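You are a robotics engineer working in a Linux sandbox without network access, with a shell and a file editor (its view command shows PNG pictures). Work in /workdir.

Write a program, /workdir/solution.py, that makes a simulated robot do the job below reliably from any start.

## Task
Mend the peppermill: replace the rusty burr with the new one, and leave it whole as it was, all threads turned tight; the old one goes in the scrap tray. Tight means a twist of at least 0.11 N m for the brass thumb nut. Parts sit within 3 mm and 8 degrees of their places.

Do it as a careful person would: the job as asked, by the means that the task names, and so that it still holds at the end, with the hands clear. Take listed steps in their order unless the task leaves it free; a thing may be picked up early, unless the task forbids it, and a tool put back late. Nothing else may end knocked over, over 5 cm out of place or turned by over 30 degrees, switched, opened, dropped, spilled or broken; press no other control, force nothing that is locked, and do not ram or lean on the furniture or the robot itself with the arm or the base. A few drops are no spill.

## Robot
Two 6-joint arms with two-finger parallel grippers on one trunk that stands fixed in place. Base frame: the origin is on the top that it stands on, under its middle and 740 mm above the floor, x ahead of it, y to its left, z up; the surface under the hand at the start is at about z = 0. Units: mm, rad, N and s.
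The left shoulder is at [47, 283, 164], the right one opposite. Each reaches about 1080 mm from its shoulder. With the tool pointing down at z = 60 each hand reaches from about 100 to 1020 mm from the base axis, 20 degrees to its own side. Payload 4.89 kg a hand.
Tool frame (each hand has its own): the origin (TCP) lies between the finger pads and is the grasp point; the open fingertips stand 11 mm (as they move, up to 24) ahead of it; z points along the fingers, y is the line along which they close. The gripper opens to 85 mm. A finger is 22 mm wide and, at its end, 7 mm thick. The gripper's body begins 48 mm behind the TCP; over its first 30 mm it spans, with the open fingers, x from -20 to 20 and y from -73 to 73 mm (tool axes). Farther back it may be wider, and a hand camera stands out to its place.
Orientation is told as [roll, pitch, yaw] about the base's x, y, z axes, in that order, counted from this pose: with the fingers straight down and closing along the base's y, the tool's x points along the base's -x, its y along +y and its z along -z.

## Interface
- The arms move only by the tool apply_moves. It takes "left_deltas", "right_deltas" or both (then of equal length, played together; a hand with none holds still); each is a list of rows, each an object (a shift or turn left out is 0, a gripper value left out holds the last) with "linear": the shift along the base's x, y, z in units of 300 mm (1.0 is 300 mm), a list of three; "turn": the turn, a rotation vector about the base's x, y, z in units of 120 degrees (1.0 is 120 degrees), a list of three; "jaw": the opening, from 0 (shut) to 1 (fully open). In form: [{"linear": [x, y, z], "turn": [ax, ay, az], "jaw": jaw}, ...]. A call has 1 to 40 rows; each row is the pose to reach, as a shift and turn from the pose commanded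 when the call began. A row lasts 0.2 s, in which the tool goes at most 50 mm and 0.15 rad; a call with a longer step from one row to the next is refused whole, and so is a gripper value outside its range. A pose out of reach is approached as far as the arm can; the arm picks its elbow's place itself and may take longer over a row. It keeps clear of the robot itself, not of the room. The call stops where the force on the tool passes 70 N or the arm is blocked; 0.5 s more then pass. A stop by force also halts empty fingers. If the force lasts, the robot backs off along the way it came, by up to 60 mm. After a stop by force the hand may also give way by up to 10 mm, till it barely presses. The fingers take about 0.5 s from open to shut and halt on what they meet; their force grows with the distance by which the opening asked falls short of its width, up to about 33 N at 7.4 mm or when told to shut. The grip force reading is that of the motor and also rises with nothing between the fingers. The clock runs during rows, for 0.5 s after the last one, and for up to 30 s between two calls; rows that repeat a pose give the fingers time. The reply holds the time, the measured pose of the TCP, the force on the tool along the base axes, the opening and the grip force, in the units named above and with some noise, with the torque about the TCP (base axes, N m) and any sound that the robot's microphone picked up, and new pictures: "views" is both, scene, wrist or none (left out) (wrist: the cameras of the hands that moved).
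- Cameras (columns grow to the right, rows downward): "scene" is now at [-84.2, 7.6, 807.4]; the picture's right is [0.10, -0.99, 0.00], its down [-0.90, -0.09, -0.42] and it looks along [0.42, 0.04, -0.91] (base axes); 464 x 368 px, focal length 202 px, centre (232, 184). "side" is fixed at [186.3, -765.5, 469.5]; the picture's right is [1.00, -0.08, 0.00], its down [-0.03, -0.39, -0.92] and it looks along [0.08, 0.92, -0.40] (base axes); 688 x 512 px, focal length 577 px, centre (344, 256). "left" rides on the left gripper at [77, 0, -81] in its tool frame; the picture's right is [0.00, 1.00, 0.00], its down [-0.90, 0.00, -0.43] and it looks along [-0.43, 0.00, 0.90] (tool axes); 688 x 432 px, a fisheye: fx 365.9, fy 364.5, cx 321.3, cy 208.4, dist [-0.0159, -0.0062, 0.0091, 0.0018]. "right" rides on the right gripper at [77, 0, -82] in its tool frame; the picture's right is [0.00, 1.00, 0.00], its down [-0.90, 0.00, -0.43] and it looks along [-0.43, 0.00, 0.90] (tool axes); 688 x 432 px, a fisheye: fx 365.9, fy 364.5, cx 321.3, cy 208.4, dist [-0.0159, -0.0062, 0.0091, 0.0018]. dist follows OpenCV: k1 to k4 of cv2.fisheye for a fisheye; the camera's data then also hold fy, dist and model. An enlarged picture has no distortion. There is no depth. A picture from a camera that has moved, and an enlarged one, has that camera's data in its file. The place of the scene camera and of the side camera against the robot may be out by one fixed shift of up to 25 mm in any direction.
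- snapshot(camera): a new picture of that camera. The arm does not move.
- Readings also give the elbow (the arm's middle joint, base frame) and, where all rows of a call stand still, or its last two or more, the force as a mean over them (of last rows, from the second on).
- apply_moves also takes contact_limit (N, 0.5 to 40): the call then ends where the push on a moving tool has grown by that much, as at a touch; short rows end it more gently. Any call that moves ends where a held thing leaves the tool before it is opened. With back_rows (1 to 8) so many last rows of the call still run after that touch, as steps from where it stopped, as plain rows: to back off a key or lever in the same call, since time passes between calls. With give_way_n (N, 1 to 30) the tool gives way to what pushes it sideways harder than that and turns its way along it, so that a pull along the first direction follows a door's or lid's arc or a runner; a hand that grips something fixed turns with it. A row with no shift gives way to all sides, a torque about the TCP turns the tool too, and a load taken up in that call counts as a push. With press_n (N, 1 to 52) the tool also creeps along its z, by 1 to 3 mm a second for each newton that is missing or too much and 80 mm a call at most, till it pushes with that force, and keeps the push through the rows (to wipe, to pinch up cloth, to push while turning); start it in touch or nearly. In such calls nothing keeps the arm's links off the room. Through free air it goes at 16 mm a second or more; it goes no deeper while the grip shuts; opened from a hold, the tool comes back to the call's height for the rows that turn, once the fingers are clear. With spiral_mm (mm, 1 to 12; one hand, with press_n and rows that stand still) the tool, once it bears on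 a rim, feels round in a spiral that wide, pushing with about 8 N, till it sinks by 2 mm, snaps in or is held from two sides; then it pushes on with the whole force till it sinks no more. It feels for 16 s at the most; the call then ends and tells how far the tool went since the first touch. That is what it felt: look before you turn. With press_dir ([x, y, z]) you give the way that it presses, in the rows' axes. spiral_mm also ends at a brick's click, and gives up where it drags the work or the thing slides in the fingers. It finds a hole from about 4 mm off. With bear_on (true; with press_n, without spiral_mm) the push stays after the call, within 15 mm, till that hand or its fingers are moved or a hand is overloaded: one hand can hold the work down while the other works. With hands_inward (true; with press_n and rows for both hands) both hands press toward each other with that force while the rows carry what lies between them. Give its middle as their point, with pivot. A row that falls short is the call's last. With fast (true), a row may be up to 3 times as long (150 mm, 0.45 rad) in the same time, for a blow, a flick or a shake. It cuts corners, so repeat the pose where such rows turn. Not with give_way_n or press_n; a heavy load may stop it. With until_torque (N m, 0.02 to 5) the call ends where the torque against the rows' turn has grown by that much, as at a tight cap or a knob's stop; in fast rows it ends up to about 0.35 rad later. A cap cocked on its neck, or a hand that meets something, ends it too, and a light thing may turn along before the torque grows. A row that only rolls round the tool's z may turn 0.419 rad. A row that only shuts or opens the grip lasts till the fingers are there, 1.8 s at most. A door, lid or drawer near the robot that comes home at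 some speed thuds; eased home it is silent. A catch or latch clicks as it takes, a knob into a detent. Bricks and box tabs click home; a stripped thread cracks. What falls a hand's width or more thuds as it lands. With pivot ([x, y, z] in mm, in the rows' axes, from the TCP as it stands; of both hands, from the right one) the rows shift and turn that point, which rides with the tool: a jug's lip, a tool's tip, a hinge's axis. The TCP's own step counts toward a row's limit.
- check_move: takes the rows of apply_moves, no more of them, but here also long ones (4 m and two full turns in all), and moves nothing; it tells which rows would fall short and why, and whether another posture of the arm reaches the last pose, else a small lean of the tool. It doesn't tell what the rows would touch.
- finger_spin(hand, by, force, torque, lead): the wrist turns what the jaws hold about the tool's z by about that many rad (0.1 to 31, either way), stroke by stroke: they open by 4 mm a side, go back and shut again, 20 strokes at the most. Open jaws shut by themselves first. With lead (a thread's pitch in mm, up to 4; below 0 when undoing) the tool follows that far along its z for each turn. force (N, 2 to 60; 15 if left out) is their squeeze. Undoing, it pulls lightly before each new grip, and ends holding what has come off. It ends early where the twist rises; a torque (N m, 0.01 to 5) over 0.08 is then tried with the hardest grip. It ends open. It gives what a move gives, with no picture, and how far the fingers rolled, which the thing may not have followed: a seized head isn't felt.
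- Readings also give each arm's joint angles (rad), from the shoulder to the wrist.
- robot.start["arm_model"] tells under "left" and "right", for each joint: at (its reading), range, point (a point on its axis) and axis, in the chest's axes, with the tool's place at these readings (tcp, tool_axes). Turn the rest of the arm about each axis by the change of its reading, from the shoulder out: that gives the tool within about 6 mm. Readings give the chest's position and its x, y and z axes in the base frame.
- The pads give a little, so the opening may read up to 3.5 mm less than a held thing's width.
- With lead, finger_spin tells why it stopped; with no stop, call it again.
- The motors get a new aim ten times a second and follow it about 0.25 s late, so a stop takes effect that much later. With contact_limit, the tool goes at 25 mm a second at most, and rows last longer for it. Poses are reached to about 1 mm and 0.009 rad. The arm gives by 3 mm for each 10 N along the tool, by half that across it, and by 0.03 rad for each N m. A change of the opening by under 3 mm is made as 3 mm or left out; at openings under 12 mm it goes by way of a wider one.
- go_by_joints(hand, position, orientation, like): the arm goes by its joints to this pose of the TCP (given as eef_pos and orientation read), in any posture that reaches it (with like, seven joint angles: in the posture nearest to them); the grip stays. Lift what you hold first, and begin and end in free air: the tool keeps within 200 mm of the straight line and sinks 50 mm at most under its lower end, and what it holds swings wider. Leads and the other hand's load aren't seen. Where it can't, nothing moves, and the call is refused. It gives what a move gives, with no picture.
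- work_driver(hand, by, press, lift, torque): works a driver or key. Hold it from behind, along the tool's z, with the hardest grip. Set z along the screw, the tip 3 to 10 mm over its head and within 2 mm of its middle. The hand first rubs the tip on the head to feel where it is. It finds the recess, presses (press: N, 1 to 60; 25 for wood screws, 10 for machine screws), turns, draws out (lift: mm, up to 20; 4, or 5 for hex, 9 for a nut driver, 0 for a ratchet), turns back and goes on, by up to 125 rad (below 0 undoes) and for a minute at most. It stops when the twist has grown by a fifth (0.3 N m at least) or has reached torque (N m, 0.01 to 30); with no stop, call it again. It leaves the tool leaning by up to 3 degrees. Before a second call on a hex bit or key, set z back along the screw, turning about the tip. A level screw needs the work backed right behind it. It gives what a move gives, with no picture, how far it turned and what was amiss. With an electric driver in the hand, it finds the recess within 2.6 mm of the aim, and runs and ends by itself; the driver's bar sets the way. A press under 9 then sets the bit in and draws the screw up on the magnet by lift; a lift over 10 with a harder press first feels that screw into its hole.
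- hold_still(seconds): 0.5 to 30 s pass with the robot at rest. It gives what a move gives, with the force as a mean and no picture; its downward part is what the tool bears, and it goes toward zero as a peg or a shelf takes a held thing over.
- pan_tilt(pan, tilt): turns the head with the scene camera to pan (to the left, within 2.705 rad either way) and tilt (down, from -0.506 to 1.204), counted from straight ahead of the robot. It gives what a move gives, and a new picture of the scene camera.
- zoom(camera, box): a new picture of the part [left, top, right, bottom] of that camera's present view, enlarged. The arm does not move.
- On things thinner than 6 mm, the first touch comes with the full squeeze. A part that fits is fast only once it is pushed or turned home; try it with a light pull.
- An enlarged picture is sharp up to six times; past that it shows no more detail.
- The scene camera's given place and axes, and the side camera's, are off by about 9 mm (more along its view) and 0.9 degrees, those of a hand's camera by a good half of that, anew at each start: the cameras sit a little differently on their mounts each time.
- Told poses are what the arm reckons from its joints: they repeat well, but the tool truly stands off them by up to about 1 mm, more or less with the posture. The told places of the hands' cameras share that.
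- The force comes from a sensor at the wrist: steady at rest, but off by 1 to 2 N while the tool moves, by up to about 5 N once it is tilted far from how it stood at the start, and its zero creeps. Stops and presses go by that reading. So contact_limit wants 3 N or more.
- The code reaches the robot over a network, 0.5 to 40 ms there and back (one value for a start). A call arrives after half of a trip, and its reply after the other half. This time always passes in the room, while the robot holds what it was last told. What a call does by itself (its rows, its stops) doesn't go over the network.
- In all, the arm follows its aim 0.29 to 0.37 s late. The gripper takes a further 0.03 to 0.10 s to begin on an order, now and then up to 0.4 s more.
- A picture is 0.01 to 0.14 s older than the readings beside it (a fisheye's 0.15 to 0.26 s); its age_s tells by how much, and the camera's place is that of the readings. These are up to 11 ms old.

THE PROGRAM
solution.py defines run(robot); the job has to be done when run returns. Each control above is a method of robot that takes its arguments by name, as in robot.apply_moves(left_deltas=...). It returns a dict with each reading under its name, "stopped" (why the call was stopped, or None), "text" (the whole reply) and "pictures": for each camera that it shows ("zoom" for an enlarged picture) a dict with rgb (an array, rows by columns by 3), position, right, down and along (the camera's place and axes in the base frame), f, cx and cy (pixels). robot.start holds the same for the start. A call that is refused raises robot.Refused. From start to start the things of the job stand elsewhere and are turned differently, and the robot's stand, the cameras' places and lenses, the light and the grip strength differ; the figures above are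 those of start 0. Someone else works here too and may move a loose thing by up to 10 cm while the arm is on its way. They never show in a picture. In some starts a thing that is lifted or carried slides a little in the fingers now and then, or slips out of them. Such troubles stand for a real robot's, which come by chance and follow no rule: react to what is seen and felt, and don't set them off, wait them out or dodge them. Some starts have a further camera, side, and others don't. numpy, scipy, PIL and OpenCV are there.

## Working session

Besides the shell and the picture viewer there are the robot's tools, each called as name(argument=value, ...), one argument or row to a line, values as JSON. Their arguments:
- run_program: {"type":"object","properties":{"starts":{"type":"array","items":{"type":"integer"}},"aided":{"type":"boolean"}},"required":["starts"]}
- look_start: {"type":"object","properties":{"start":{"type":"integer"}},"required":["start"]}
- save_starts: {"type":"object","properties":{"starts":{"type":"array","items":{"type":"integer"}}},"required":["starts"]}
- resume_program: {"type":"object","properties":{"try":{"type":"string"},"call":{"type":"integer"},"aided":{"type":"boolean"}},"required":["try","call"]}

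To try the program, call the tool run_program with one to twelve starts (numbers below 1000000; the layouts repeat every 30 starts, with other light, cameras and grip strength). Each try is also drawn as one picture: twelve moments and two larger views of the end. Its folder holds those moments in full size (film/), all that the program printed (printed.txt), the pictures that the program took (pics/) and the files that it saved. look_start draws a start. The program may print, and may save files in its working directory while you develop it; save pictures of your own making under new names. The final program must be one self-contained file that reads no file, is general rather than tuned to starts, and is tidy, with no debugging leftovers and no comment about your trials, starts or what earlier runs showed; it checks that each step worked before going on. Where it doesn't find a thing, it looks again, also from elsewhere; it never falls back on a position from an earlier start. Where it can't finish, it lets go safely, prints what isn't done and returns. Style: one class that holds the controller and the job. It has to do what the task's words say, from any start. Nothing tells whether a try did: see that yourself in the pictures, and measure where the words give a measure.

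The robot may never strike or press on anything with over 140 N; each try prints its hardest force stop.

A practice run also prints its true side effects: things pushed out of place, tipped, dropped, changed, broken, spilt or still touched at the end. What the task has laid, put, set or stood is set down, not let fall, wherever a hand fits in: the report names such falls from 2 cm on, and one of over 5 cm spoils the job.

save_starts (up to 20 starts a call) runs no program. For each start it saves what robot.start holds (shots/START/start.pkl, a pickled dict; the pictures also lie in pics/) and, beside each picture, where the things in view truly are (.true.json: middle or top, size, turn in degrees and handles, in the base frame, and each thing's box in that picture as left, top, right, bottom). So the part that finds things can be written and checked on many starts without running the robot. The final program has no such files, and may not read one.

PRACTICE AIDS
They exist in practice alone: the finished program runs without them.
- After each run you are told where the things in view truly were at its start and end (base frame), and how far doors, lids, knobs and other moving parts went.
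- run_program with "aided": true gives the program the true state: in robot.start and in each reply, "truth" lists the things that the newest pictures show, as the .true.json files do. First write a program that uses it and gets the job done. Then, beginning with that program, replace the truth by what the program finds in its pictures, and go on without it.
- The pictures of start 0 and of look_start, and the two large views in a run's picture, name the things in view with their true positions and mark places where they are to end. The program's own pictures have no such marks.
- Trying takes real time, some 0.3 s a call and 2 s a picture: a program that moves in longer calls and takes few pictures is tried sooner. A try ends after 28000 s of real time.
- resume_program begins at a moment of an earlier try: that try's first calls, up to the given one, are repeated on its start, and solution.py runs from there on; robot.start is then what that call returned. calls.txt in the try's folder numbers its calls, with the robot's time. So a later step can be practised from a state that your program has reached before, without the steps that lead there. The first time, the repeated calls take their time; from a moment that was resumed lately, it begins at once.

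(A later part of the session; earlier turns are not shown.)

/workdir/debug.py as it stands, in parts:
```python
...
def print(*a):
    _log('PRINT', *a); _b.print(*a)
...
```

run_program(
  starts=[120,121,122,123,124,125,126,127,128,129,130,131],
)

```text
start 120: the program ran to its end; ended at 651 s after 416 calls; force stops 0; side effects: none; picture: runs/050_start120/film.png
truly, at the start (base frame, mm): peppermill body middle [276.0, 10.0, 69.0], turned -76.0 degrees; new burr middle [212.0, -262.0, 19.0], turned -77.0 degrees; brass hopper middle [276.0, 10.0, 89.0], turned -76.0 degrees; mill crank middle [283.0, -19.0, 130.0], turned -76.0 degrees; brass thumb nut middle [276.0, 10.0, 137.0], turned -76.0 degrees; rusty burr middle [276.0, 10.0, 79.0], turned -76.0 degrees; mill scrap top [253.0, 302.0, 4.0], turned -76.0 degrees; peppermill leaflet middle [461.0, 65.0, 133.0], turned -88.0 degrees; scrap tray middle [253.0, 302.0, 11.0], turned -76.0 degrees; blue spares tray middle [212.0, -262.0, 6.0], turned -77.0 degrees
truly, at the end (base frame, mm): peppermill body middle [277.0, 9.0, 69.0], turned -75.0 degrees; new burr middle [277.0, 9.0, 79.0], turned -76.0 degrees; brass hopper middle [277.0, 9.0, 89.0], turned -76.0 degrees; mill crank middle [285.0, -21.0, 130.0], turned -76.0 degrees; brass thumb nut middle [277.0, 9.0, 136.0], turned -68.0 degrees; rusty burr middle [254.0, 301.0, 18.0], turned -76.0 degrees; mill scrap top [253.0, 302.0, 4.0], turned -76.0 degrees; peppermill leaflet middle [461.0, 65.0, 133.0], turned -88.0 degrees; blue spares tray middle [212.0, -262.0, 6.0], turned -77.0 degrees; scrap tray middle [253.0, 302.0, 11.0], turned -76.0 degrees
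The mill is mended.

start 121: the program ran to its end; ended at 625 s after 405 calls; force stops 0; side effects: none; picture: runs/050_start121/film.png
truly, at the start (base frame, mm): peppermill body middle [424.0, 99.0, 69.0], turned -37.0 degrees; new burr middle [320.0, -334.0, 19.0], turned -105.0 degrees; brass hopper middle [424.0, 99.0, 89.0], turned -37.0 degrees; mill crank middle [448.0, 81.0, 130.0], turned -37.0 degrees; brass thumb nut middle [424.0, 99.0, 137.0], turned -37.0 degrees; rusty burr middle [424.0, 99.0, 79.0], turned -37.0 degrees; mill scrap top [483.0, 291.0, 4.0], turned -70.0 degrees; peppermill leaflet middle [619.0, -12.0, 133.0], turned -89.0 degrees; scrap tray middle [483.0, 291.0, 11.0], turned -70.0 degrees; blue spares tray middle [320.0, -334.0, 6.0], turned -105.0 degrees
truly, at the end (base frame, mm): peppermill body middle [423.0, 100.0, 69.0], turned -37.0 degrees; new burr middle [423.0, 100.0, 79.0], turned -37.0 degrees; brass hopper middle [423.0, 100.0, 89.0], turned -37.0 degrees; mill crank middle [447.0, 81.0, 130.0], turned -38.0 degrees; brass thumb nut middle [423.0, 100.0, 136.0], turned 14.0 degrees; rusty burr middle [483.0, 290.0, 18.0], turned -76.0 degrees; mill scrap top [483.0, 291.0, 4.0], turned -70.0 degrees; peppermill leaflet middle [619.0, -12.0, 133.0], turned -89.0 degrees; scrap tray middle [483.0, 291.0, 11.0], turned -70.0 degrees
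The mill is mended.

start 122: the program ran to its end; ended at 634 s after 429 calls; force stops 0; side effects: none; picture: runs/050_start122/film.png
truly, at the start (base frame, mm): peppermill body middle [302.0, -63.0, 69.0], turned -66.0 degrees; new burr middle [186.0, -277.0, 19.0], turned -96.0 degrees; brass hopper middle [302.0, -63.0, 89.0], turned -66.0 degrees; mill crank middle [314.0, -91.0, 130.0], turned -66.0 degrees; brass thumb nut middle [302.0, -63.0, 137.0], turned -66.0 degrees; rusty burr middle [302.0, -63.0, 79.0], turned -66.0 degrees; mill scrap top [284.0, 282.0, 4.0], turned -98.0 degrees; peppermill leaflet middle [480.0, 50.0, 133.0], turned -90.0 degrees
truly, at the end (base frame, mm): peppermill body middle [301.0, -63.0, 69.0], turned -67.0 degrees; new burr middle [302.0, -63.0, 79.0], turned -66.0 degrees; brass hopper middle [301.0, -63.0, 89.0], turned -67.0 degrees; mill crank middle [313.0, -91.0, 130.0], turned -67.0 degrees; brass thumb nut middle [301.0, -63.0, 136.0], turned -39.0 degrees; rusty burr middle [284.0, 282.0, 18.0], turned -77.0 degrees; mill scrap top [284.0, 282.0, 4.0], turned -98.0 degrees; peppermill leaflet middle [480.0, 50.0, 133.0], turned -90.0 degrees; blue spares tray middle [186.0, -277.0, 6.0], turned -96.0 degrees; scrap tray middle [284.0, 282.0, 11.0], turned -98.0 degrees
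the hopper slipped out of the fingers; trying again
The mill is mended.

start 123: the program ran to its end; ended at 604 s after 384 calls; force stops 0; side effects: none; picture: runs/050_start123/film.png
truly, at the start (base frame, mm): peppermill body middle [233.0, -51.0, 69.0], turned -124.0 degrees; new burr middle [142.0, -248.0, 19.0], turned -80.0 degrees; brass hopper middle [233.0, -51.0, 89.0], turned -124.0 degrees; mill crank middle [217.0, -77.0, 130.0], turned -124.0 degrees; brass thumb nut middle [233.0, -51.0, 137.0], turned -124.0 degrees; rusty burr middle [233.0, -51.0, 79.0], turned -124.0 degrees; mill scrap top [218.0, 284.0, 4.0], turned -119.0 degrees; peppermill leaflet middle [454.0, 140.0, 133.0], turned -84.0 degrees
truly, at the end (base frame, mm): peppermill body middle [233.0, -51.0, 69.0], turned -124.0 degrees; new burr middle [234.0, -51.0, 79.0], turned -124.0 degrees; brass hopper middle [234.0, -51.0, 89.0], turned -124.0 degrees; mill crank middle [217.0, -76.0, 130.0], turned -124.0 degrees; brass thumb nut middle [233.0, -51.0, 136.0], turned -163.0 degrees; rusty burr middle [218.0, 284.0, 18.0], turned -77.0 degrees; mill scrap top [218.0, 284.0, 4.0], turned -119.0 degrees; peppermill leaflet middle [454.0, 140.0, 133.0], turned -84.0 degrees; blue spares tray middle [142.0, -248.0, 6.0], turned -80.0 degrees; scrap tray middle [218.0, 284.0, 11.0], turned -119.0 degrees
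The mill is mended.

start 124: the program ran to its end; ended at 649 s after 405 calls; force stops 0; side effects: none; picture: runs/050_start124/film.png
truly, at the start (base frame, mm): peppermill body middle [362.0, -202.0, 69.0], turned -114.0 degrees; new burr middle [302.0, -407.0, 19.0], turned -102.0 degrees; brass hopper middle [362.0, -202.0, 89.0], turned -114.0 degrees; mill crank middle [349.0, -230.0, 130.0], turned -114.0 degrees; brass thumb nut middle [362.0, -202.0, 137.0], turned -114.0 degrees; rusty burr middle [362.0, -202.0, 79.0], turned -114.0 degrees; mill scrap top [364.0, 186.0, 4.0], turned -62.0 degrees; peppermill leaflet middle [567.0, -105.0, 133.0], turned -90.0 degrees; blue spares tray middle [302.0, -407.0, 6.0], turned -102.0 degrees
truly, at the end (base frame, mm): peppermill body middle [361.0, -202.0, 69.0], turned -114.0 degrees; new burr middle [362.0, -202.0, 79.0], turned -114.0 degrees; brass hopper middle [362.0, -202.0, 89.0], turned -115.0 degrees; mill crank middle [349.0, -230.0, 130.0], turned -115.0 degrees; brass thumb nut middle [361.0, -202.0, 136.0], turned -112.0 degrees; rusty burr middle [364.0, 186.0, 18.0], turned -77.0 degrees; mill scrap top [364.0, 186.0, 4.0], turned -62.0 degrees; peppermill leaflet middle [567.0, -105.0, 133.0], turned -90.0 degrees; blue spares tray middle [302.0, -408.0, 6.0], turned -102.0 degrees
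the hopper is not where it was; trying again
The mill is mended.

start 125: the program ran to its end; ended at 581 s after 372 calls; force stops 0; side effects: none; picture: runs/050_start125/film.png
truly, at the start (base frame, mm): peppermill body middle [211.0, 100.0, 69.0], turned -94.0 degrees; new burr middle [229.0, -177.0, 19.0], turned -114.0 degrees; brass hopper middle [211.0, 100.0, 89.0], turned -94.0 degrees; mill crank middle [209.0, 69.0, 130.0], turned -94.0 degrees; brass thumb nut middle [211.0, 100.0, 137.0], turned -94.0 degrees; rusty burr middle [211.0, 100.0, 79.0], turned -94.0 degrees; mill scrap top [222.0, 345.0, 4.0], turned -113.0 degrees; peppermill leaflet middle [445.0, 55.0, 133.0], turned -86.0 degrees; scrap tray middle [222.0, 345.0, 11.0], turned -113.0 degrees
truly, at the end (base frame, mm): peppermill body middle [211.0, 99.0, 69.0], turned -94.0 degrees; new burr middle [211.0, 99.0, 79.0], turned -94.0 degrees; brass hopper middle [211.0, 99.0, 89.0], turned -94.0 degrees; mill crank middle [210.0, 69.0, 130.0], turned -94.0 degrees; brass thumb nut middle [211.0, 99.0, 136.0], turned -113.0 degrees; rusty burr middle [223.0, 345.0, 18.0], turned -77.0 degrees; mill scrap top [222.0, 345.0, 4.0], turned -113.0 degrees; peppermill leaflet middle [445.0, 55.0, 133.0], turned -86.0 degrees; scrap tray middle [222.0, 345.0, 11.0], turned -113.0 degrees; blue spares tray middle [229.0, -177.0, 6.0], turned -114.0 degrees
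truly, parts that move: cream tart box lid turns from 90 (shut) to 0 (open) degrees: 0 at the start, 0 to 0 on the way, 0 at the end; cream tart box lid flap turns from 90 (shut) to 0 (open) degrees: 0 at the start, 0 to 0 on the way, 0 at the end
The mill is mended.

start 126: the program ran to its end; ended at 608 s after 408 calls; force stops 0; side effects: none; picture: runs/050_start126/film.png
truly, at the start (base frame, mm): peppermill body middle [264.0, -86.0, 69.0], turned -91.0 degrees; new burr middle [199.0, -269.0, 19.0], turned -101.0 degrees; brass hopper middle [264.0, -86.0, 89.0], turned -91.0 degrees; mill crank middle [264.0, -116.0, 130.0], turned -91.0 degrees; brass thumb nut middle [264.0, -86.0, 137.0], turned -91.0 degrees; rusty burr middle [264.0, -86.0, 79.0], turned -91.0 degrees; mill scrap top [278.0, 380.0, 4.0], turned -53.0 degrees; peppermill leaflet middle [504.0, 171.0, 133.0], turned -91.0 degrees
truly, at the end (base frame, mm): peppermill body middle [264.0, -86.0, 69.0], turned -91.0 degrees; new burr middle [264.0, -86.0, 79.0], turned -91.0 degrees; brass hopper middle [264.0, -86.0, 89.0], turned -91.0 degrees; mill crank middle [264.0, -116.0, 130.0], turned -91.0 degrees; brass thumb nut middle [264.0, -86.0, 136.0], turned -89.0 degrees; rusty burr middle [278.0, 382.0, 18.0], turned -77.0 degrees; mill scrap top [278.0, 380.0, 4.0], turned -53.0 degrees; blue spares tray middle [199.0, -269.0, 6.0], turned -101.0 degrees; peppermill leaflet middle [504.0, 171.0, 133.0], turned -91.0 degrees
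The mill is mended.

start 127: the program ran to its end; ended at 721 s after 474 calls; force stops 0; side effects: none; picture: runs/050_start127/film.png
truly, at the start (base frame, mm): peppermill body middle [296.0, -23.0, 69.0], turned -52.0 degrees; new burr middle [246.0, -329.0, 19.0], turned -65.0 degrees; brass hopper middle [296.0, -23.0, 89.0], turned -52.0 degrees; mill crank middle [315.0, -47.0, 130.0], turned -52.0 degrees; brass thumb nut middle [296.0, -23.0, 137.0], turned -52.0 degrees; rusty burr middle [296.0, -23.0, 79.0], turned -52.0 degrees; mill scrap top [262.0, 328.0, 4.0], turned -123.0 degrees; peppermill leaflet middle [493.0, -78.0, 133.0], turned -90.0 degrees
truly, at the end (base frame, mm): peppermill body middle [295.0, -22.0, 69.0], turned -51.0 degrees; new burr middle [295.0, -22.0, 79.0], turned -51.0 degrees; brass hopper middle [296.0, -21.0, 89.0], turned -51.0 degrees; mill crank middle [314.0, -45.0, 130.0], turned -51.0 degrees; brass thumb nut middle [295.0, -22.0, 136.0], turned -14.0 degrees; rusty burr middle [263.0, 328.0, 18.0], turned -76.0 degrees; mill scrap top [262.0, 328.0, 4.0], turned -123.0 degrees; peppermill leaflet middle [493.0, -78.0, 133.0], turned -90.0 degrees; blue spares tray middle [246.0, -329.0, 6.0], turned -65.0 degrees; scrap tray middle [262.0, 328.0, 11.0], turned -123.0 degrees
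the rusty burr did not come up freely; trying again
the rusty burr did not come up freely; trying again
the rusty burr did not come up freely; trying again
The mill is mended.

start 128: the program ran to its end; ended at 590 s after 381 calls; force stops 0; side effects: none; picture: runs/050_start128/film.png
truly, at the start (base frame, mm): peppermill body middle [296.0, 33.0, 69.0], turned -118.0 degrees; new burr middle [275.0, -259.0, 19.0], turned -120.0 degrees; brass hopper middle [296.0, 33.0, 89.0], turned -118.0 degrees; mill crank middle [281.0, 6.0, 130.0], turned -118.0 degrees; brass thumb nut middle [296.0, 33.0, 137.0], turned -118.0 degrees; rusty burr middle [296.0, 33.0, 79.0], turned -118.0 degrees; mill scrap top [204.0, 304.0, 4.0], turned -126.0 degrees; peppermill leaflet middle [521.0, 33.0, 133.0], turned -88.0 degrees
truly, at the end (base frame, mm): peppermill body middle [296.0, 33.0, 69.0], turned -118.0 degrees; new burr middle [296.0, 33.0, 79.0], turned -117.0 degrees; brass hopper middle [296.0, 33.0, 89.0], turned -118.0 degrees; mill crank middle [282.0, 6.0, 130.0], turned -118.0 degrees; brass thumb nut middle [296.0, 33.0, 136.0], turned -153.0 degrees; rusty burr middle [204.0, 305.0, 18.0], turned -8.0 degrees; mill scrap top [204.0, 304.0, 4.0], turned -126.0 degrees; peppermill leaflet middle [521.0, 33.0, 133.0], turned -88.0 degrees; scrap tray middle [204.0, 304.0, 11.0], turned -126.0 degrees; blue spares tray middle [275.0, -259.0, 6.0], turned -120.0 degrees
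The mill is mended.

start 129: the program ran to its end; ended at 611 s after 310 calls; force stops 0; side effects: none; picture: runs/050_start129/film.png
truly, at the start (base frame, mm): peppermill body middle [241.0, 90.0, 69.0], turned -102.0 degrees; new burr middle [184.0, -276.0, 19.0], turned -76.0 degrees; brass hopper middle [241.0, 90.0, 89.0], turned -102.0 degrees; mill crank middle [235.0, 60.0, 130.0], turned -102.0 degrees; brass thumb nut middle [241.0, 90.0, 137.0], turned -102.0 degrees; rusty burr middle [241.0, 90.0, 79.0], turned -102.0 degrees; mill scrap top [247.0, 336.0, 4.0], turned -116.0 degrees; peppermill leaflet middle [470.0, 83.0, 133.0], turned -84.0 degrees
truly, at the end (base frame, mm): peppermill body middle [241.0, 90.0, 69.0], turned -102.0 degrees; new burr middle [184.0, -276.0, 19.0], turned -76.0 degrees; brass hopper middle [241.0, 90.0, 89.0], turned -102.0 degrees; mill crank middle [235.0, 59.0, 128.0], turned -102.0 degrees; brass thumb nut middle [58.0, 312.0, 10.0], turned 34.0 degrees; rusty burr middle [241.0, 90.0, 79.0], turned -102.0 degrees; mill scrap top [247.0, 336.0, 4.0], turned -116.0 degrees; blue spares tray middle [184.0, -276.0, 6.0], turned -76.0 degrees
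the thumb nut slipped out of the fingers; trying again
Stopped: the thumb nut was not found. Not done: take off the thumb nut, take off the crank, take off the hopper, scrap the rusty burr, fit the new burr, fit the hopper, fit the crank, fit the thumb nut, tighten the thumb nut.

start 130: the program ran to its end; ended at 642 s after 413 calls; force stops 0; side effects: none; picture: runs/050_start130/film.png
truly, at the start (base frame, mm): peppermill body middle [268.0, -164.0, 69.0], turned -27.0 degrees; new burr middle [234.0, -333.0, 19.0], turned -103.0 degrees; brass hopper middle [268.0, -164.0, 89.0], turned -27.0 degrees; mill crank middle [295.0, -178.0, 130.0], turned -27.0 degrees; brass thumb nut middle [268.0, -164.0, 137.0], turned -27.0 degrees; rusty burr middle [268.0, -164.0, 79.0], turned -27.0 degrees; mill scrap top [166.0, 167.0, 4.0], turned -72.0 degrees; peppermill leaflet middle [477.0, -104.0, 133.0], turned -89.0 degrees; blue spares tray middle [234.0, -333.0, 6.0], turned -103.0 degrees; scrap tray middle [166.0, 167.0, 11.0], turned -72.0 degrees
truly, at the end (base frame, mm): peppermill body middle [268.0, -164.0, 69.0], turned -27.0 degrees; new burr middle [268.0, -164.0, 79.0], turned -27.0 degrees; brass hopper middle [268.0, -164.0, 89.0], turned -27.0 degrees; mill crank middle [295.0, -177.0, 130.0], turned -27.0 degrees; brass thumb nut middle [268.0, -164.0, 136.0], turned 53.0 degrees; rusty burr middle [166.0, 168.0, 18.0], turned -77.0 degrees; mill scrap top [166.0, 167.0, 4.0], turned -72.0 degrees; peppermill leaflet middle [477.0, -104.0, 133.0], turned -89.0 degrees; blue spares tray middle [234.0, -333.0, 6.0], turned -103.0 degrees; scrap tray middle [166.0, 167.0, 11.0], turned -72.0 degrees
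truly, parts that move: cream tart box right lid wing turns from 90 (shut) to 0 (open) degrees: 0 at the start, 0 to 0 on the way, 0 at the end; cream tart box lid turns from 90 (shut) to 0 (open) degrees: 0 at the start, 0 to 0 on the way, 0 at the end
the thumb nut is not where it was; trying again
The mill is mended.

start 131: the program ran to its end; ended at 686 s after 417 calls; force stops 0; side effects: none; picture: runs/050_start131/film.png
truly, at the start (base frame, mm): peppermill body middle [464.0, -108.0, 69.0], turned -94.0 degrees; new burr middle [376.0, -335.0, 19.0], turned -64.0 degrees; brass hopper middle [464.0, -108.0, 89.0], turned -94.0 degrees; mill crank middle [462.0, -139.0, 130.0], turned -94.0 degrees; brass thumb nut middle [464.0, -108.0, 137.0], turned -94.0 degrees; rusty burr middle [464.0, -108.0, 79.0], turned -94.0 degrees; mill scrap top [423.0, 323.0, 4.0], turned -51.0 degrees; peppermill leaflet middle [630.0, 0.0, 133.0], turned -90.0 degrees; scrap tray middle [423.0, 323.0, 11.0], turned -51.0 degrees; blue spares tray middle [376.0, -335.0, 6.0], turned -64.0 degrees
truly, at the end (base frame, mm): peppermill body middle [464.0, -109.0, 69.0], turned -94.0 degrees; new burr middle [464.0, -109.0, 79.0], turned -94.0 degrees; brass hopper middle [464.0, -108.0, 89.0], turned -94.0 degrees; mill crank middle [462.0, -139.0, 130.0], turned -95.0 degrees; brass thumb nut middle [464.0, -109.0, 136.0], turned -76.0 degrees; rusty burr middle [424.0, 323.0, 18.0], turned -77.0 degrees; mill scrap top [423.0, 323.0, 4.0], turned -51.0 degrees; peppermill leaflet middle [630.0, 0.0, 133.0], turned -90.0 degrees; blue spares tray middle [376.0, -335.0, 6.0], turned -64.0 degrees
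the crank is not where it was; trying again
The mill is mended.
```

View /workdir/runs/050_start129/film.png

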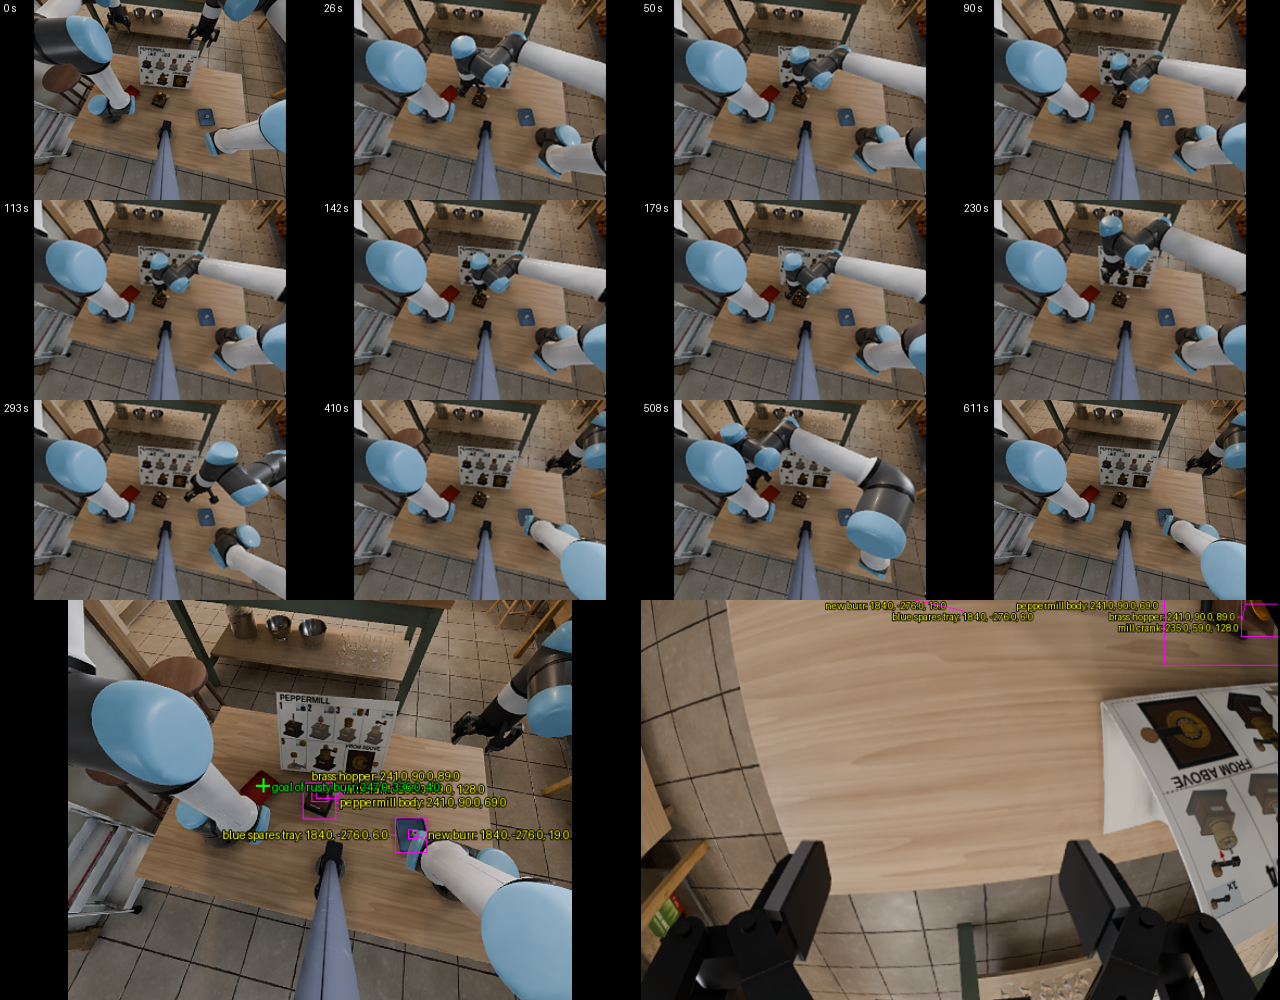

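```bash
cd /workdir && sed -n 78,110p runs/050_start129/calls.txt | tr '\n' ';'; ls runs/050_start129/pics | grep png | head -30 | tr '\n' ' '; python3 slips.py 02[0-9] 03[0-4] 043 044 045 049 2>/dev/null | cut -c1-170
```

```text
78 141.2 s hold_still;79 142.2 s apply_moves;80 145.9 s apply_moves;81 147.4 s apply_moves;82 148.9 s apply_moves;83 150.4 s apply_moves;84 151.7 s apply_moves;85 152.6 s apply_moves;86 157.3 s apply_moves;87 158.4 s hold_still;88 158.5 s zoom;89 159.8 s hold_still;90 159.9 s zoom;91 163.6 s apply_moves;92 164.7 s hold_still;93 164.8 s zoom;94 166.3 s hold_still;95 166.3 s zoom;96 169.1 s apply_moves;97 170.2 s hold_still;98 170.2 s snapshot;99 171.9 s hold_still;100 172.0 s zoom;101 176.5 s check_move;102 178.0 s apply_moves;103 179.2 s apply_moves;104 180.4 s hold_still;105 180.4 s zoom;106 186.1 s apply_moves;107 187.2 s hold_still;108 187.2 s zoom;109 192.7 s hold_still;110 192.7 s zoom;000_left.png 000_right.png 000_scene.png 000_side.png 006_right.png 009_right.png 013_right.png 017_zoom.png 021_zoom.png 024_zoom.png 028_zoom.png 032_zoom.png 037_zoom.png 043_zoom.png 112_zoom.png 114_zoom.png 117_zoom.png 119_zoom.png 123_right.png 125_zoom.png 131_zoom.png 134_zoom.png 137_zoom.png 139_zoom.png 143_right.png 146_right.png 149_right.png 153_right.png 155_zoom.png 157_zoom.png 022_start3 226 hopper hand [274, 74, 220] mill [233, -52] | [279, 101, 63] tilt 0 -> [285, 97, 24] tilt 0
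022_start4 52 thumb nut hand [211, -160, 186] mill [210, -158] | [208, -160, 137] tilt 0 -> [210, -158, 136] tilt 0
026_start19 85 thumb nut hand [161, 50, 220] mill [152, 67] | [152, 67, 177] tilt 0 -> [152, 67, 143] tilt 0
026_start19 105 thumb nut hand [198, -15, 220] mill [154, 69] | [154, 69, 178] tilt 0 -> [210, -106, 10] tilt 0
026_start19 181 rusty burr hand [152, 68, 153] mill [153, 68] | [153, 69, 79] tilt 0 -> [154, 68, 79] tilt 0
026_start19 269 new burr hand [210, -327, 76] mill [153, 68] | [206, -333, 19] tilt 0 -> [212, -330, 19] tilt 0
026_start19 400 crank hand [80, -105, 70] mill [153, 68] | [111, -110, 15] tilt 0 -> [100, -132, 11] tilt 90
026_start20 83 thumb nut hand [244, -12, 220] mill [235, 101] | [235, 101, 177] tilt 0 -> [275, -54, 13] tilt 90
026_start24 130 hopper hand [300, 139, 200] mill [217, -21] | [216, -22, 164] tilt 0 -> [314, 50, 24] tilt 0
026_start4 112 crank hand [393, -12, 37] mill [362, -203] | [380, -40, 64] tilt 1 -> [392, -37, 15] tilt 0
026_start4 147 rusty burr hand [362, -203, 172] mill [362, -203] | [362, -203, 79] tilt 0 -> [362, -203, 79] tilt 0
026_start4 239 hopper hand [260, -51, 217] mill [362, -202] | [260, -51, 64] tilt 0 -> [267, -56, 24] tilt 0
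028_start14 106 crank hand [217, 135, 77] mill [341, 38] | [199, 109, 186] tilt 1 -> [201, 149, 11] tilt 90
029_start20 110 crank hand [197, -104, 220] mill [234, 101] | [169, -122, 207] tilt 0 -> [221, -73, 11] tilt 90
029_start25 127 hopper hand [323, -7, 182] mill [324, -7] | [324, -7, 89] tilt 0 -> [324, -6, 95] tilt 3
029_start25 298 crank hand [343, 55, 220] mill [324, -7] | [157, -4, 132] tilt 0 -> [222, 13, 13] tilt 70
029_start25 385 crank hand [154, -88, 91] mill [324, -7] | [188, -89, 178] tilt 17 -> [230, -101, 11] tilt 90
029_start25 438 crank hand [287, 9, 220] mill [324, -7] | [188, -93, 55] tilt 0 -> [269, -64, 8] tilt 164
029_start25 582 crank hand [142, -72, 220] mill [324, -7] | [155, -76, 29] tilt 138 -> [177, -196, 13] tilt 70
029_start26 95 thumb nut hand [188, 55, 220] mill [221, -10] | [221, -10, 177] tilt 0 -> [132, 43, 13] tilt 90
029_start26 184 crank hand [140, 157, 220] mill [221, -10] | [151, 129, 206] tilt 1 -> [95, 221, 15] tilt 0
029_start27 264 crank hand [226, 95, 220] mill [283, 65] | [171, -103, 55] tilt 0 -> [153, 87, 8] tilt 164
029_start27 388 thumb nut hand [280, -100, 168] mill [283, 65] | [284, -113, 156] tilt 49 -> [288, -126, 10] tilt 0
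029_start28 95 thumb nut hand [318, -89, 220] mill [316, -179] | [316, -180, 177] tilt 0 -> [319, -102, 10] tilt 0
029_start28 120 crank hand [161, -108, 177] mill [316, -179] | [160, -137, 196] tilt 56 -> [170, -390, 10] tilt 169
029_start29 101 thumb nut hand [240, 119, 210] mill [295, -28] | [242, 106, 199] tilt 48 -> [243, 92, 10] tilt 0
029_start29 123 crank hand [206, -72, 220] mill [295, -28] | [298, -60, 203] tilt 5 -> [298, -60, 135] tilt 15
029_start29 270 new burr hand [234, -283, 184] mill [295, -28] | [231, -300, 182] tilt 71 -> [196, -264, 20] tilt 90
030_start1 92 thumb nut hand [290, 180, 220] mill [424, 99] | [290, 180, 203] tilt 0 -> [290, 179, 10] tilt 0
030_start1 114 crank hand [351, 7, 220] mill [424, 99] | [449, 80, 203] tilt 5 -> [480, -51, 11] tilt 90
030_start1 245 rusty burr hand [508, 263, 280] mill [425, 100] | [509, 264, 263] tilt 0 -> [509, 264, 18] tilt 0
030_start1 271 new burr hand [372, 11, 220] mill [425, 100] | [326, -296, 204] tilt 0 -> [141, 35, 16] tilt 90
030_start20 126 hopper hand [310, 320, 220] mill [234, 101] | [310, 320, 201] tilt 1 -> [275, 278, 29] tilt 83
030_start25 88 thumb nut hand [276, 82, 220] mill [324, -7] | [324, -7, 177] tilt 0 -> [396, 121, 10] tilt 180
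030_start25 228 rusty burr hand [358, 269, 280] mill [324, -7] | [357, 269, 262] tilt 0 -> [344, 282, 20] tilt 90
030_start26 92 thumb nut hand [150, 130, 220] mill [221, -10] | [150, 130, 202] tilt 0 -> [107, 126, 10] tilt 180
030_start26 124 thumb nut hand [187, 146, 34] mill [221, -10] | [178, 129, 63] tilt 94 -> [199, 158, 10] tilt 0
030_start26 149 crank hand [300, 197, 172] mill [221, -10] | [309, 172, 193] tilt 60 -> [364, -38, 16] tilt 43
030_start29 89 thumb nut hand [298, 98, 220] mill [295, -28] | [296, 14, 203] tilt 0 -> [353, 70, 13] tilt 90
030_start29 140 crank hand [235, 91, 220] mill [295, -28] | [299, -59, 203] tilt 5 -> [280, -176, 11] tilt 90
030_start29 234 hopper hand [150, -131, 220] mill [295, -28] | [295, -29, 164] tilt 0 -> [222, -79, 24] tilt 0
030_start29 261 rusty burr hand [244, 297, 280] mill [295, -28] | [244, 298, 260] tilt 0 -> [228, 322, 18] tilt 0
030_start5 149 rusty burr hand [244, 328, 280] mill [211, 100] | [243, 327, 261] tilt 0 -> [243, 327, 18] tilt 0
030_start5 180 new burr hand [215, 145, 220] mill [211, 100] | [227, -141, 205] tilt 0 -> [210, -203, 21] tilt 90
030_start5 530 hopper hand [307, -100, 220] mill [211, 100] | [359, -240, 64] tilt 0 -> [340, -190, 24] tilt 0
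030_start5 592 crank hand [181, 71, 221] mill [211, 100] | [186, -35, 55] tilt 0 -> [189, -59, 8] tilt 164
030_start5 814 crank hand [198, 5, 220] mill [211, 100] | [185, -30, 55] tilt 0 -> [257, 32, 15] tilt 0
031_start2 110 crank hand [249, 118, 187] mill [302, -62] | [262, 88, 206] tilt 1 -> [195, 59, 15] tilt 0
031_start2 134 hopper hand [290, 111, 220] mill [302, -62] | [301, -63, 164] tilt 0 -> [300, 89, 24] tilt 0
031_start2 267 hopper hand [290, 17, 220] mill [302, -62] | [300, 89, 64] tilt 0 -> [299, 89, 24] tilt 0
031_start2 322 hopper hand [298, 89, 176] mill [302, -62] | [305, 74, 167] tilt 62 -> [301, 83, 29] tilt 83
031_start2 346 hopper hand [297, 92, 84] mill [302, -62] | [301, 83, 29] tilt 83 -> [320, 100, 29] tilt 83
031_start2 498 thumb nut hand [270, -34, 220] mill [302, -62] | [160, -130, 50] tilt 0 -> [232, -72, 10] tilt 0
031_start6 105 crank hand [326, -103, 220] mill [264, -86] | [263, -117, 203] tilt 5 -> [291, -187, 11] tilt 90
031_start7 113 crank hand [162, -107, 162] mill [296, -23] | [181, -131, 178] tilt 52 -> [381, -294, 11] tilt 90
031_start7 251 rusty burr hand [261, 330, 220] mill [296, -23] | [287, 309, 261] tilt 0 -> [270, 324, 18] tilt 0
031_start7 330 hopper hand [270, 161, 164] mill [296, -23] | [279, 150, 152] tilt 48 -> [309, 111, 24] tilt 0
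031_start8 85 thumb nut hand [201, 106, 220] mill [295, 33] | [251, 67, 202] tilt 0 -> [175, 55, 10] tilt 180
031_start8 177 crank hand [343, 216, 220] mill [295, 33] | [328, 188, 207] tilt 0 -> [334, 267, 8] tilt 164
031_start8 342 rusty burr hand [230, 285, 280] mill [295, 33] | [230, 285, 261] tilt 0 -> [230, 285, 18] tilt 0
031_start9 192 new burr hand [186, -272, 178] mill [241, 90] | [181, -289, 175] tilt 69 -> [218, -238, 20] tilt 90
032_start19 83 thumb nut hand [152, 67, 194] mill [152, 67] | [152, 67, 147] tilt 0 -> [152, 67, 143] tilt 0
032_start2 292 thumb nut hand [159, -130, 208] mill [303, -62] | [160, -130, 50] tilt 0 -> [161, -128, 10] tilt 0
032_start24 145 rusty burr hand [216, -23, 139] mill [216, -22] | [217, -22, 79] tilt 0 -> [216, -22, 79] tilt 0
032_start24 212 new burr hand [232, -271, 76] mill [216, -22] | [233, -274, 19] tilt 0 -> [235, -274, 19] tilt 0
032_start25 131 hopper hand [324, -8, 181] mill [324, -7] | [324, -7, 89] tilt 0 -> [324, -6, 95] tilt 4
033_start41 85 thumb nut hand [309, -100, 200] mill [464, -108] | [464, -108, 177] tilt 0 -> [306, -145, 13] tilt 90
033_start42 285 thumb nut hand [300, -90, 68] mill [395, 33] | [300, -90, 10] tilt 0 -> [309, -100, 10] tilt 0
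033_start43 85 thumb nut hand [170, -110, 153] mill [285, -1] | [170, -110, 183] tilt 0 -> [240, -197, 10] tilt 0
033_start47 148 rusty burr hand [276, -77, 151] mill [276, -77] | [276, -77, 79] tilt 0 -> [276, -77, 79] tilt 0
034_start36 118 crank hand [420, -128, 170] mill [264, -86] | [420, -159, 185] tilt 47 -> [460, -424, 11] tilt 90
034_start36 203 hopper hand [350, -250, 171] mill [264, -86] | [350, -266, 159] tilt 56 -> [353, -243, 29] tilt 83
034_start36 227 hopper hand [354, -232, 84] mill [264, -86] | [353, -244, 28] tilt 85 -> [297, -230, 28] tilt 84
034_start36 364 hopper hand [364, -299, 221] mill [264, -86] | [414, -383, 64] tilt 0 -> [368, -348, 24] tilt 0
034_start39 125 hopper hand [183, -42, 220] mill [241, 90] | [240, 89, 164] tilt 0 -> [-1161, -1628, -711] tilt 83
034_start47 88 thumb nut hand [230, 80, 158] mill [276, -76] | [232, 66, 149] tilt 58 -> [226, 117, 13] tilt 90
034_start47 269 hopper hand [129, -141, 82] mill [278, -77] | [129, -140, 24] tilt 0 -> [129, -141, 24] tilt 0
034_start47 332 crank hand [228, 110, 185] mill [278, -77] | [231, 81, 201] tilt 49 -> [187, 95, 11] tilt 90
034_start47 503 thumb nut hand [238, 77, 67] mill [278, -77] | [238, 77, 12] tilt 91 -> [205, 76, 10] tilt 0
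034_start47 530 thumb nut hand [283, -32, 220] mill [278, -77] | [204, 75, 50] tilt 0 -> [214, 19, 10] tilt 180
034_start48 82 thumb nut hand [392, -79, 194] mill [393, -78] | [393, -78, 146] tilt 0 -> [393, -78, 143] tilt 0
034_start48 103 thumb nut hand [320, -220, 76] mill [393, -78] | [320, -220, 183] tilt 0 -> [341, -233, 10] tilt 180
034_start52 103 crank hand [163, 48, 200] mill [164, 48] | [190, 30, 128] tilt 5 -> [285, 69, 11] tilt 90
034_start53 113 crank hand [156, -110, 143] mill [301, -27] | [161, -141, 157] tilt 46 -> [170, -359, 11] tilt 90
034_start53 253 hopper hand [160, -140, 153] mill [301, -27] | [162, -155, 143] tilt 59 -> [158, -126, 29] tilt 83
034_start53 396 hopper hand [412, 139, 280] mill [301, -27] | [460, 220, 259] tilt 0 -> [518, 68, 27] tilt 180
043_start80 93 thumb nut hand [250, -70, 43] mill [234, 101] | [250, -70, 60] tilt 0 -> [250, -51, 10] tilt 0
043_start85 249 hopper hand [344, -63, 220] mill [324, -7] | [307, -210, 63] tilt 0 -> None
043_start92 85 thumb nut hand [240, 80, 200] mill [302, -63] | [302, -63, 177] tilt 0 -> [200, 70, 13] tilt 90
043_start92 108 thumb nut hand [198, 58, 69] mill [302, -63] | [200, 70, 13] tilt 90 -> [207, 84, 10] tilt 0
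044_start82 232 hopper hand [220, 180, 211] mill [164, 48] | [220, 180, 63] tilt 0 -> [226, 189, 24] tilt 0
045_start102 105 crank hand [330, -78, 200] mill [395, 34] | [373, 11, 203] tilt 5 -> [352, -111, 11] tilt 90
045_start106 107 crank hand [278, -9, 217] mill [279, -9] | [299, -33, 128] tilt 5 -> [369, -178, 15] tilt 120
045_start108 137 hopper hand [394, -78, 146] mill [393, -78] | [393, -79, 89] tilt 0 -> [393, -78, 89] tilt 0
045_start82 149 rusty burr hand [201, 95, 233] mill [164, 48] | [164, 47, 154] tilt 0 -> [165, 48, 79] tilt 0
045_start84 151 rusty burr hand [216, -21, 146] mill [216, -22] | [216, -21, 79] tilt 0 -> [216, -22, 79] tilt 0
045_start84 164 rusty burr hand [215, -22, 129] mill [215, -22] | [216, -22, 79] tilt 0 -> [216, -22, 79] tilt 0
045_start84 372 thumb nut hand [180, 83, 221] mill [215, -22] | [140, 130, 49] tilt 0 -> [189, 121, 13] tilt 90
049_start116 87 thumb nut hand [160, 130, 200] mill [221, -10] | [221, -11, 177] tilt 0 -> [162, 130, 10] tilt 0
049_start116 196 new burr hand [272, -222, 74] mill [221, -10] | [273, -221, 19] tilt 0 -> [279, -236, 19] tilt 0
```

```bash
cd /workdir && cp solution.py v/solution_v9_clean.py && python3 - <<'E'
L=[l.split() for l in open('runs/050_start127/calls.txt')]
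prev=0
for l in L[125:215]:
    print('%s:%s(%.1f)'%(l[0],l[3][:5],float(l[1])-prev),end=' '); prev=float(l[1])
E
ls runs/050_start127/pics | grep png | tr '\n' ' '
```

```text
126:check(217.0) 127:apply(2.1) 128:apply(4.9) 129:hold_(1.2) 130:zoom(0.0) 131:apply(3.0) 132:apply(1.9) 133:apply(1.2) 134:apply(1.4) 135:hold_(1.2) 136:zoom(0.0) 137:apply(1.4) 138:apply(1.2) 139:check(0.1) 140:apply(2.0) 141:hold_(1.2) 142:zoom(0.0) 143:apply(1.1) 144:apply(4.9) 145:apply(1.0) 146:apply(2.2) 147:apply(2.9) 148:apply(1.0) 149:apply(1.2) 150:apply(1.5) 151:apply(2.0) 152:hold_(1.1) 153:zoom(0.1) 154:apply(1.2) 155:check(0.1) 156:apply(2.0) 157:hold_(1.1) 158:zoom(0.0) 159:apply(1.2) 160:apply(4.9) 161:apply(1.6) 162:apply(2.3) 163:apply(2.8) 164:apply(1.0) 165:apply(1.1) 166:apply(1.4) 167:apply(2.0) 168:hold_(1.1) 169:zoom(0.1) 170:apply(1.2) 171:check(0.1) 172:apply(2.1) 173:hold_(1.1) 174:zoom(0.0) 175:apply(1.1) 176:apply(4.9) 177:apply(1.6) 178:apply(2.3) 179:apply(3.3) 180:apply(1.1) 181:apply(1.0) 182:apply(1.4) 183:apply(2.1) 184:hold_(1.1) 185:zoom(0.0) 186:apply(1.2) 187:check(0.1) 188:apply(2.0) 189:hold_(1.1) 190:zoom(0.1) 191:apply(1.1) 192:apply(4.8) 193:apply(1.0) 194:apply(1.1) 195:apply(1.6) 196:apply(3.6) 197:apply(3.1) 198:hold_(1.1) 199:snaps(0.0) 200:check(0.1) 201:apply(1.9) 202:apply(5.2) 203:hold_(1.2) 204:zoom(0.0) 205:apply(2.6) 206:apply(1.7) 207:apply(1.0) 208:apply(1.3) 209:hold_(1.1) 210:zoom(0.0) 211:apply(1.0) 212:apply(1.5) 213:check(0.1) 214:check(0.1) 215:check(0.1) 000_left.png 000_right.png 000_scene.png 000_side.png 006_right.png 009_right.png 013_right.png 017_zoom.png 021_zoom.png 024_zoom.png 028_zoom.png 032_zoom.png 037_zoom.png 044_zoom.png 113_zoom.png 120_zoom.png 126_zoom.png 137_zoom.png 143_zoom.png 150_zoom.png 161_zoom.png 167_zoom.png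 174_zoom.png 186_zoom.png 191_zoom.png 203_zoom.png 209_zoom.png 221_zoom.png 226_zoom.png 236_right.png 242_zoom.png 248_zoom.png 268_zoom.png 277_zoom.png 283_zoom.png 286_zoom.png 290_zoom.png 294_zoom.png 298_zoom.png 303_zoom.png 309_zoom.png 313_zoom.png 320_zoom.png 322_zoom.png 326_zoom.png 331_zoom.png 335_zoom.png 339_zoom.png 345_zoom.png 349_zoom.png 356_zoom.png 358_zoom.png 362_zoom.png 371_zoom.png 376_zoom.png 382_zoom.png 391_zoom.png 398_zoom.png 400_zoom.png 404_zoom.png 413_zoom.png 416_zoom.png 421_zoom.png 425_zoom.png 521_zoom.png 523_zoom.png 
```

```bash
cd /workdir && cat > solution.py <<'E'
def run(robot):
    def show(r, tag):
        t = {x['name']: x for x in r.get('truth') or []}
        print(tag, r['right_eef_pos'], r['right_orientation'], r.get('right_mean force', r['right_wrist_force']), r['right_moment'], r['right_finger_gap'],
              [(t[n]['centre'], t[n].get('tilt'), t[n].get('yaw')) for n in ('peppermill body', 'rusty burr') if n in t])
    show(robot.hold_still(seconds=0.6), 'rest')
    for i in range(16):
        r = robot.apply_moves(right_deltas=[{'linear': [0, 0, 4 / 300]}] * 3, **({'views': 'wrist'} if i % 3 == 1 else {}))
        show(r, i)
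E
```

```text
(no output)
```

resume_program(
  try="050_start127",
  call=145,
  aided=true,
)

```text
start 127: the program ran to its end; ended at 269 s after 17 calls; force stops 0; side effects: mill old burr is still touched; picture: runs/051_start127/film.png
truly, at the start (base frame, mm): peppermill body middle [296.0, -23.0, 69.0], turned -52.0 degrees; new burr middle [246.0, -329.0, 19.0], turned -65.0 degrees; brass hopper middle [296.0, -23.0, 89.0], turned -52.0 degrees; mill crank middle [315.0, -47.0, 130.0], turned -52.0 degrees; brass thumb nut middle [296.0, -23.0, 137.0], turned -52.0 degrees; rusty burr middle [296.0, -23.0, 79.0], turned -52.0 degrees; mill scrap top [262.0, 328.0, 4.0], turned -123.0 degrees; peppermill leaflet middle [493.0, -78.0, 133.0], turned -90.0 degrees
truly, at the end (base frame, mm): peppermill body middle [296.0, -23.0, 69.0], turned -52.0 degrees; new burr middle [246.0, -329.0, 19.0], turned -65.0 degrees; brass hopper middle [280.0, 150.0, 24.0], turned -52.0 degrees; mill crank middle [182.0, -132.0, 15.0], turned -52.0 degrees; brass thumb nut middle [200.0, 101.0, 10.0], turned -5.0 degrees; rusty burr middle [296.0, -24.0, 142.0], turned -52.0 degrees; mill scrap top [262.0, 328.0, 4.0], turned -123.0 degrees; peppermill leaflet middle [493.0, -78.0, 133.0], turned -90.0 degrees; blue spares tray middle [246.0, -329.0, 6.0], turned -65.0 degrees; scrap tray middle [262.0, 328.0, 11.0], turned -123.0 degrees
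3, 0.0] 30.8 [([296.0, -23.0, 69.0], 0, -52.0), ([296.0, -24.0, 81.0], 0, -52.0)]
1 [295.7, -23.6, 103.3] [-0.002, 0.002, 1.978] [0.28, -0.14, -0.74] [-0.01, 0.02, -0.01] 30.8 [([296.0, -23.0, 69.0], 0, -52.0), ([296.0, -24.0, 86.0], 0, -52.0)]
2 [295.4, -23.7, 107.6] [-0.002, 0.002, 1.978] [-0.02, -0.16, -0.88] [0.04, 0.02, -0.01] 30.8 [([296.0, -23.0, 69.0], 0, -52.0), ([296.0, -24.0, 90.0], 0, -52.0)]
3 [295.4, -23.5, 111.0] [-0.002, 0.002, 1.978] [0.04, -0.32, -1.02] [0.02, 0.03, 0.0] 30.8 [([296.0, -23.0, 69.0], 0, -52.0), ([296.0, -24.0, 94.0], 0, -52.0)]
4 [295.3, -23.8, 115.1] [-0.002, 0.002, 1.978] [0.13, -0.04, -1.02] [-0.01, 0.03, 0.0] 30.8 [([296.0, -23.0, 69.0], 0, -52.0), ([296.0, -24.0, 98.0], 0, -52.0)]
5 [295.3, -23.9, 118.9] [-0.002, 0.002, 1.978] [0.12, -0.23, -1.11] [0.03, 0.0, 0.0] 30.8 [([296.0, -23.0, 69.0], 0, -52.0), ([296.0, -24.0, 102.0], 0, -52.0)]
6 [295.3, -23.9, 123.5] [-0.002, 0.002, 1.978] [0.2, -0.28, -0.74] [0.08, 0.03, 0.0] 30.8 [([296.0, -23.0, 69.0], 0, -52.0), ([296.0, -24.0, 106.0], 0, -52.0)]
7 [295.5, -23.8, 127.2] [-0.002, 0.002, 1.978] [0.47, 0.42, -0.97] [0.0, 0.03, -0.01] 30.8 [([296.0, -23.0, 69.0], 0, -52.0), ([296.0, -24.0, 110.0], 0, -52.0)]
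8 [295.2, -24.0, 128.4] [0.0, 0.002, 1.978] [0.32, 0.27, -9.78] [0.0, 0.02, 0.01] 30.8 [([296.0, -23.0, 69.0], 0, -52.0), ([296.0, -24.0, 111.0], 0, -52.0)]
9 [295.3, -23.8, 132.2] [-0.002, 0.002, 1.978] [-0.18, -0.04, -9.96] [0.0, -0.02, -0.01] 30.8 [([296.0, -23.0, 73.0], 0, -52.0), ([296.0, -24.0, 115.0], 0, -52.0)]
10 [295.4, -23.6, 139.7] [-0.005, 0.0, 1.978] [0.76, 0.76, -4.64] [0.1, -0.03, -0.01] 30.8 [([296.0, -23.0, 69.0], 0, -52.0), ([296.0, -23.0, 122.0], 1, -52.0)]
11 [294.9, -23.9, 142.5] [-0.005, 0.0, 1.978] [2.31, 2.59, -1.89] [0.1, 0.03, 0.0] 30.8 [([296.0, -23.0, 69.0], 0, -52.0), ([295.0, -24.0, 125.0], 1, -52.0)]
12 [295.2, -24.0, 145.8] [-0.004, -0.002, 1.978] [0.99, 3.83, -1.97] [0.11, -0.01, -0.01] 30.8 [([296.0, -23.0, 69.0], 0, -52.0), ([296.0, -24.0, 128.0], 1, -52.0)]
13 [295.2, -23.9, 149.8] [-0.004, -0.002, 1.978] [1.02, 3.87, -1.9] [0.13, 0.01, 0.0] 30.8 [([296.0, -23.0, 69.0], 0, -52.0), ([295.0, -24.0, 132.0], 1, -52.0)]
14 [295.3, -23.7, 155.1] [-0.002, 0.002, 1.977] [0.46, 0.5, -1.31] [0.04, -0.04, 0.0] 30.8 [([296.0, -23.0, 69.0], 0, -52.0), ([296.0, -24.0, 138.0], 1, -52.0)]
15 [295.2, -24.1, 159.6] [-0.002, 0.002, 1.977] [0.06, -0.32, -1.0] [0.01, 0.02, -0.01] 30.8 [([296.0, -23.0, 69.0], 0, -52.0), ([296.0, -24.0, 142.0], 1, -52.0)]
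```

```bash
cd /workdir && cat > solution.py <<'E'
import numpy as np
def run(robot):
    def show(r, tag):
        print(tag, r['right_eef_pos'], r.get('right_mean force', r['right_wrist_force']), bool(r['stopped']))
    r = robot.hold_still(seconds=0.6); p0 = np.array(r['right_eef_pos']); aim = p0.copy()
    def go(pts, **k):
        nonlocal aim
        r = robot.apply_moves(right_deltas=[{'linear': list((np.array(p) - aim) / 300)} for p in pts], **k)
        aim = np.array(r['right_eef_pos']) if r['stopped'] else np.array(pts[-1])
        if r['stopped']: aim[:2] = pts[-1][:2]
        return r
    for trial in range(6):
        top = p0 + [0, 0, 45]
        out = []
        for k in range(4):
            r = go(np.linspace(aim, top, 7)[1:], contact_limit=7)
            out.append(r['right_eef_pos'][2])
            if not r['stopped']: break
            a = aim.copy()
            r = go([a + d for d in ([1.5, 0, 1], [-1.5, 0, 1], [0, 0, 1], [0, 1.5, 1], [0, -1.5, 1], [0, 0, 1]) for _ in range(2)])
            out.append(('F', r['right_mean force'][2]))
        print(trial, out)
        r = go(np.linspace(aim, p0 + [0, 0, 20], 7)[1:], contact_limit=5)
        p0[:2] += np.random.default_rng(trial).normal(0, 0.6, 2)
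        go([np.r_[p0[:2], aim[2]]])
E
```

```text
(no output)
```

resume_program(
  try="050_start127",
  call=145,
  aided=true,
)

```text
start 127: the program crashed; ended at 253 s after 3 calls; force stops 0; side effects: mill old burr is still touched; picture: runs/052_start127/film.png
truly, at the start (base frame, mm): peppermill body middle [296.0, -23.0, 69.0], turned -52.0 degrees; new burr middle [246.0, -329.0, 19.0], turned -65.0 degrees; brass hopper middle [296.0, -23.0, 89.0], turned -52.0 degrees; mill crank middle [315.0, -47.0, 130.0], turned -52.0 degrees; brass thumb nut middle [296.0, -23.0, 137.0], turned -52.0 degrees; rusty burr middle [296.0, -23.0, 79.0], turned -52.0 degrees; mill scrap top [262.0, 328.0, 4.0], turned -123.0 degrees; peppermill leaflet middle [493.0, -78.0, 133.0], turned -90.0 degrees
truly, at the end (base frame, mm): peppermill body middle [296.0, -23.0, 69.0], turned -52.0 degrees; new burr middle [246.0, -329.0, 19.0], turned -65.0 degrees; brass hopper middle [280.0, 150.0, 24.0], turned -52.0 degrees; mill crank middle [182.0, -132.0, 15.0], turned -52.0 degrees; brass thumb nut middle [200.0, 101.0, 10.0], turned -5.0 degrees; rusty burr middle [296.0, -23.0, 112.0], turned -52.0 degrees; mill scrap top [262.0, 328.0, 4.0], turned -123.0 degrees; peppermill leaflet middle [493.0, -78.0, 133.0], turned -90.0 degrees; blue spares tray middle [246.0, -329.0, 6.0], turned -65.0 degrees; scrap tray middle [262.0, 328.0, 11.0], turned -123.0 degrees
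Traceback (most recent call last):
  File "solution.py", line 21, in run
    out.append(('F', r['right_mean force'][2]))
                     ~^^^^^^^^^^^^^^^^^^^^
KeyError: 'right_mean force'
```

```bash
cd /workdir && sed -i "s/r\['right_mean force'\]\[2\]/r['right_wrist_force'][2]/" solution.py
```

```text
(no output)
```

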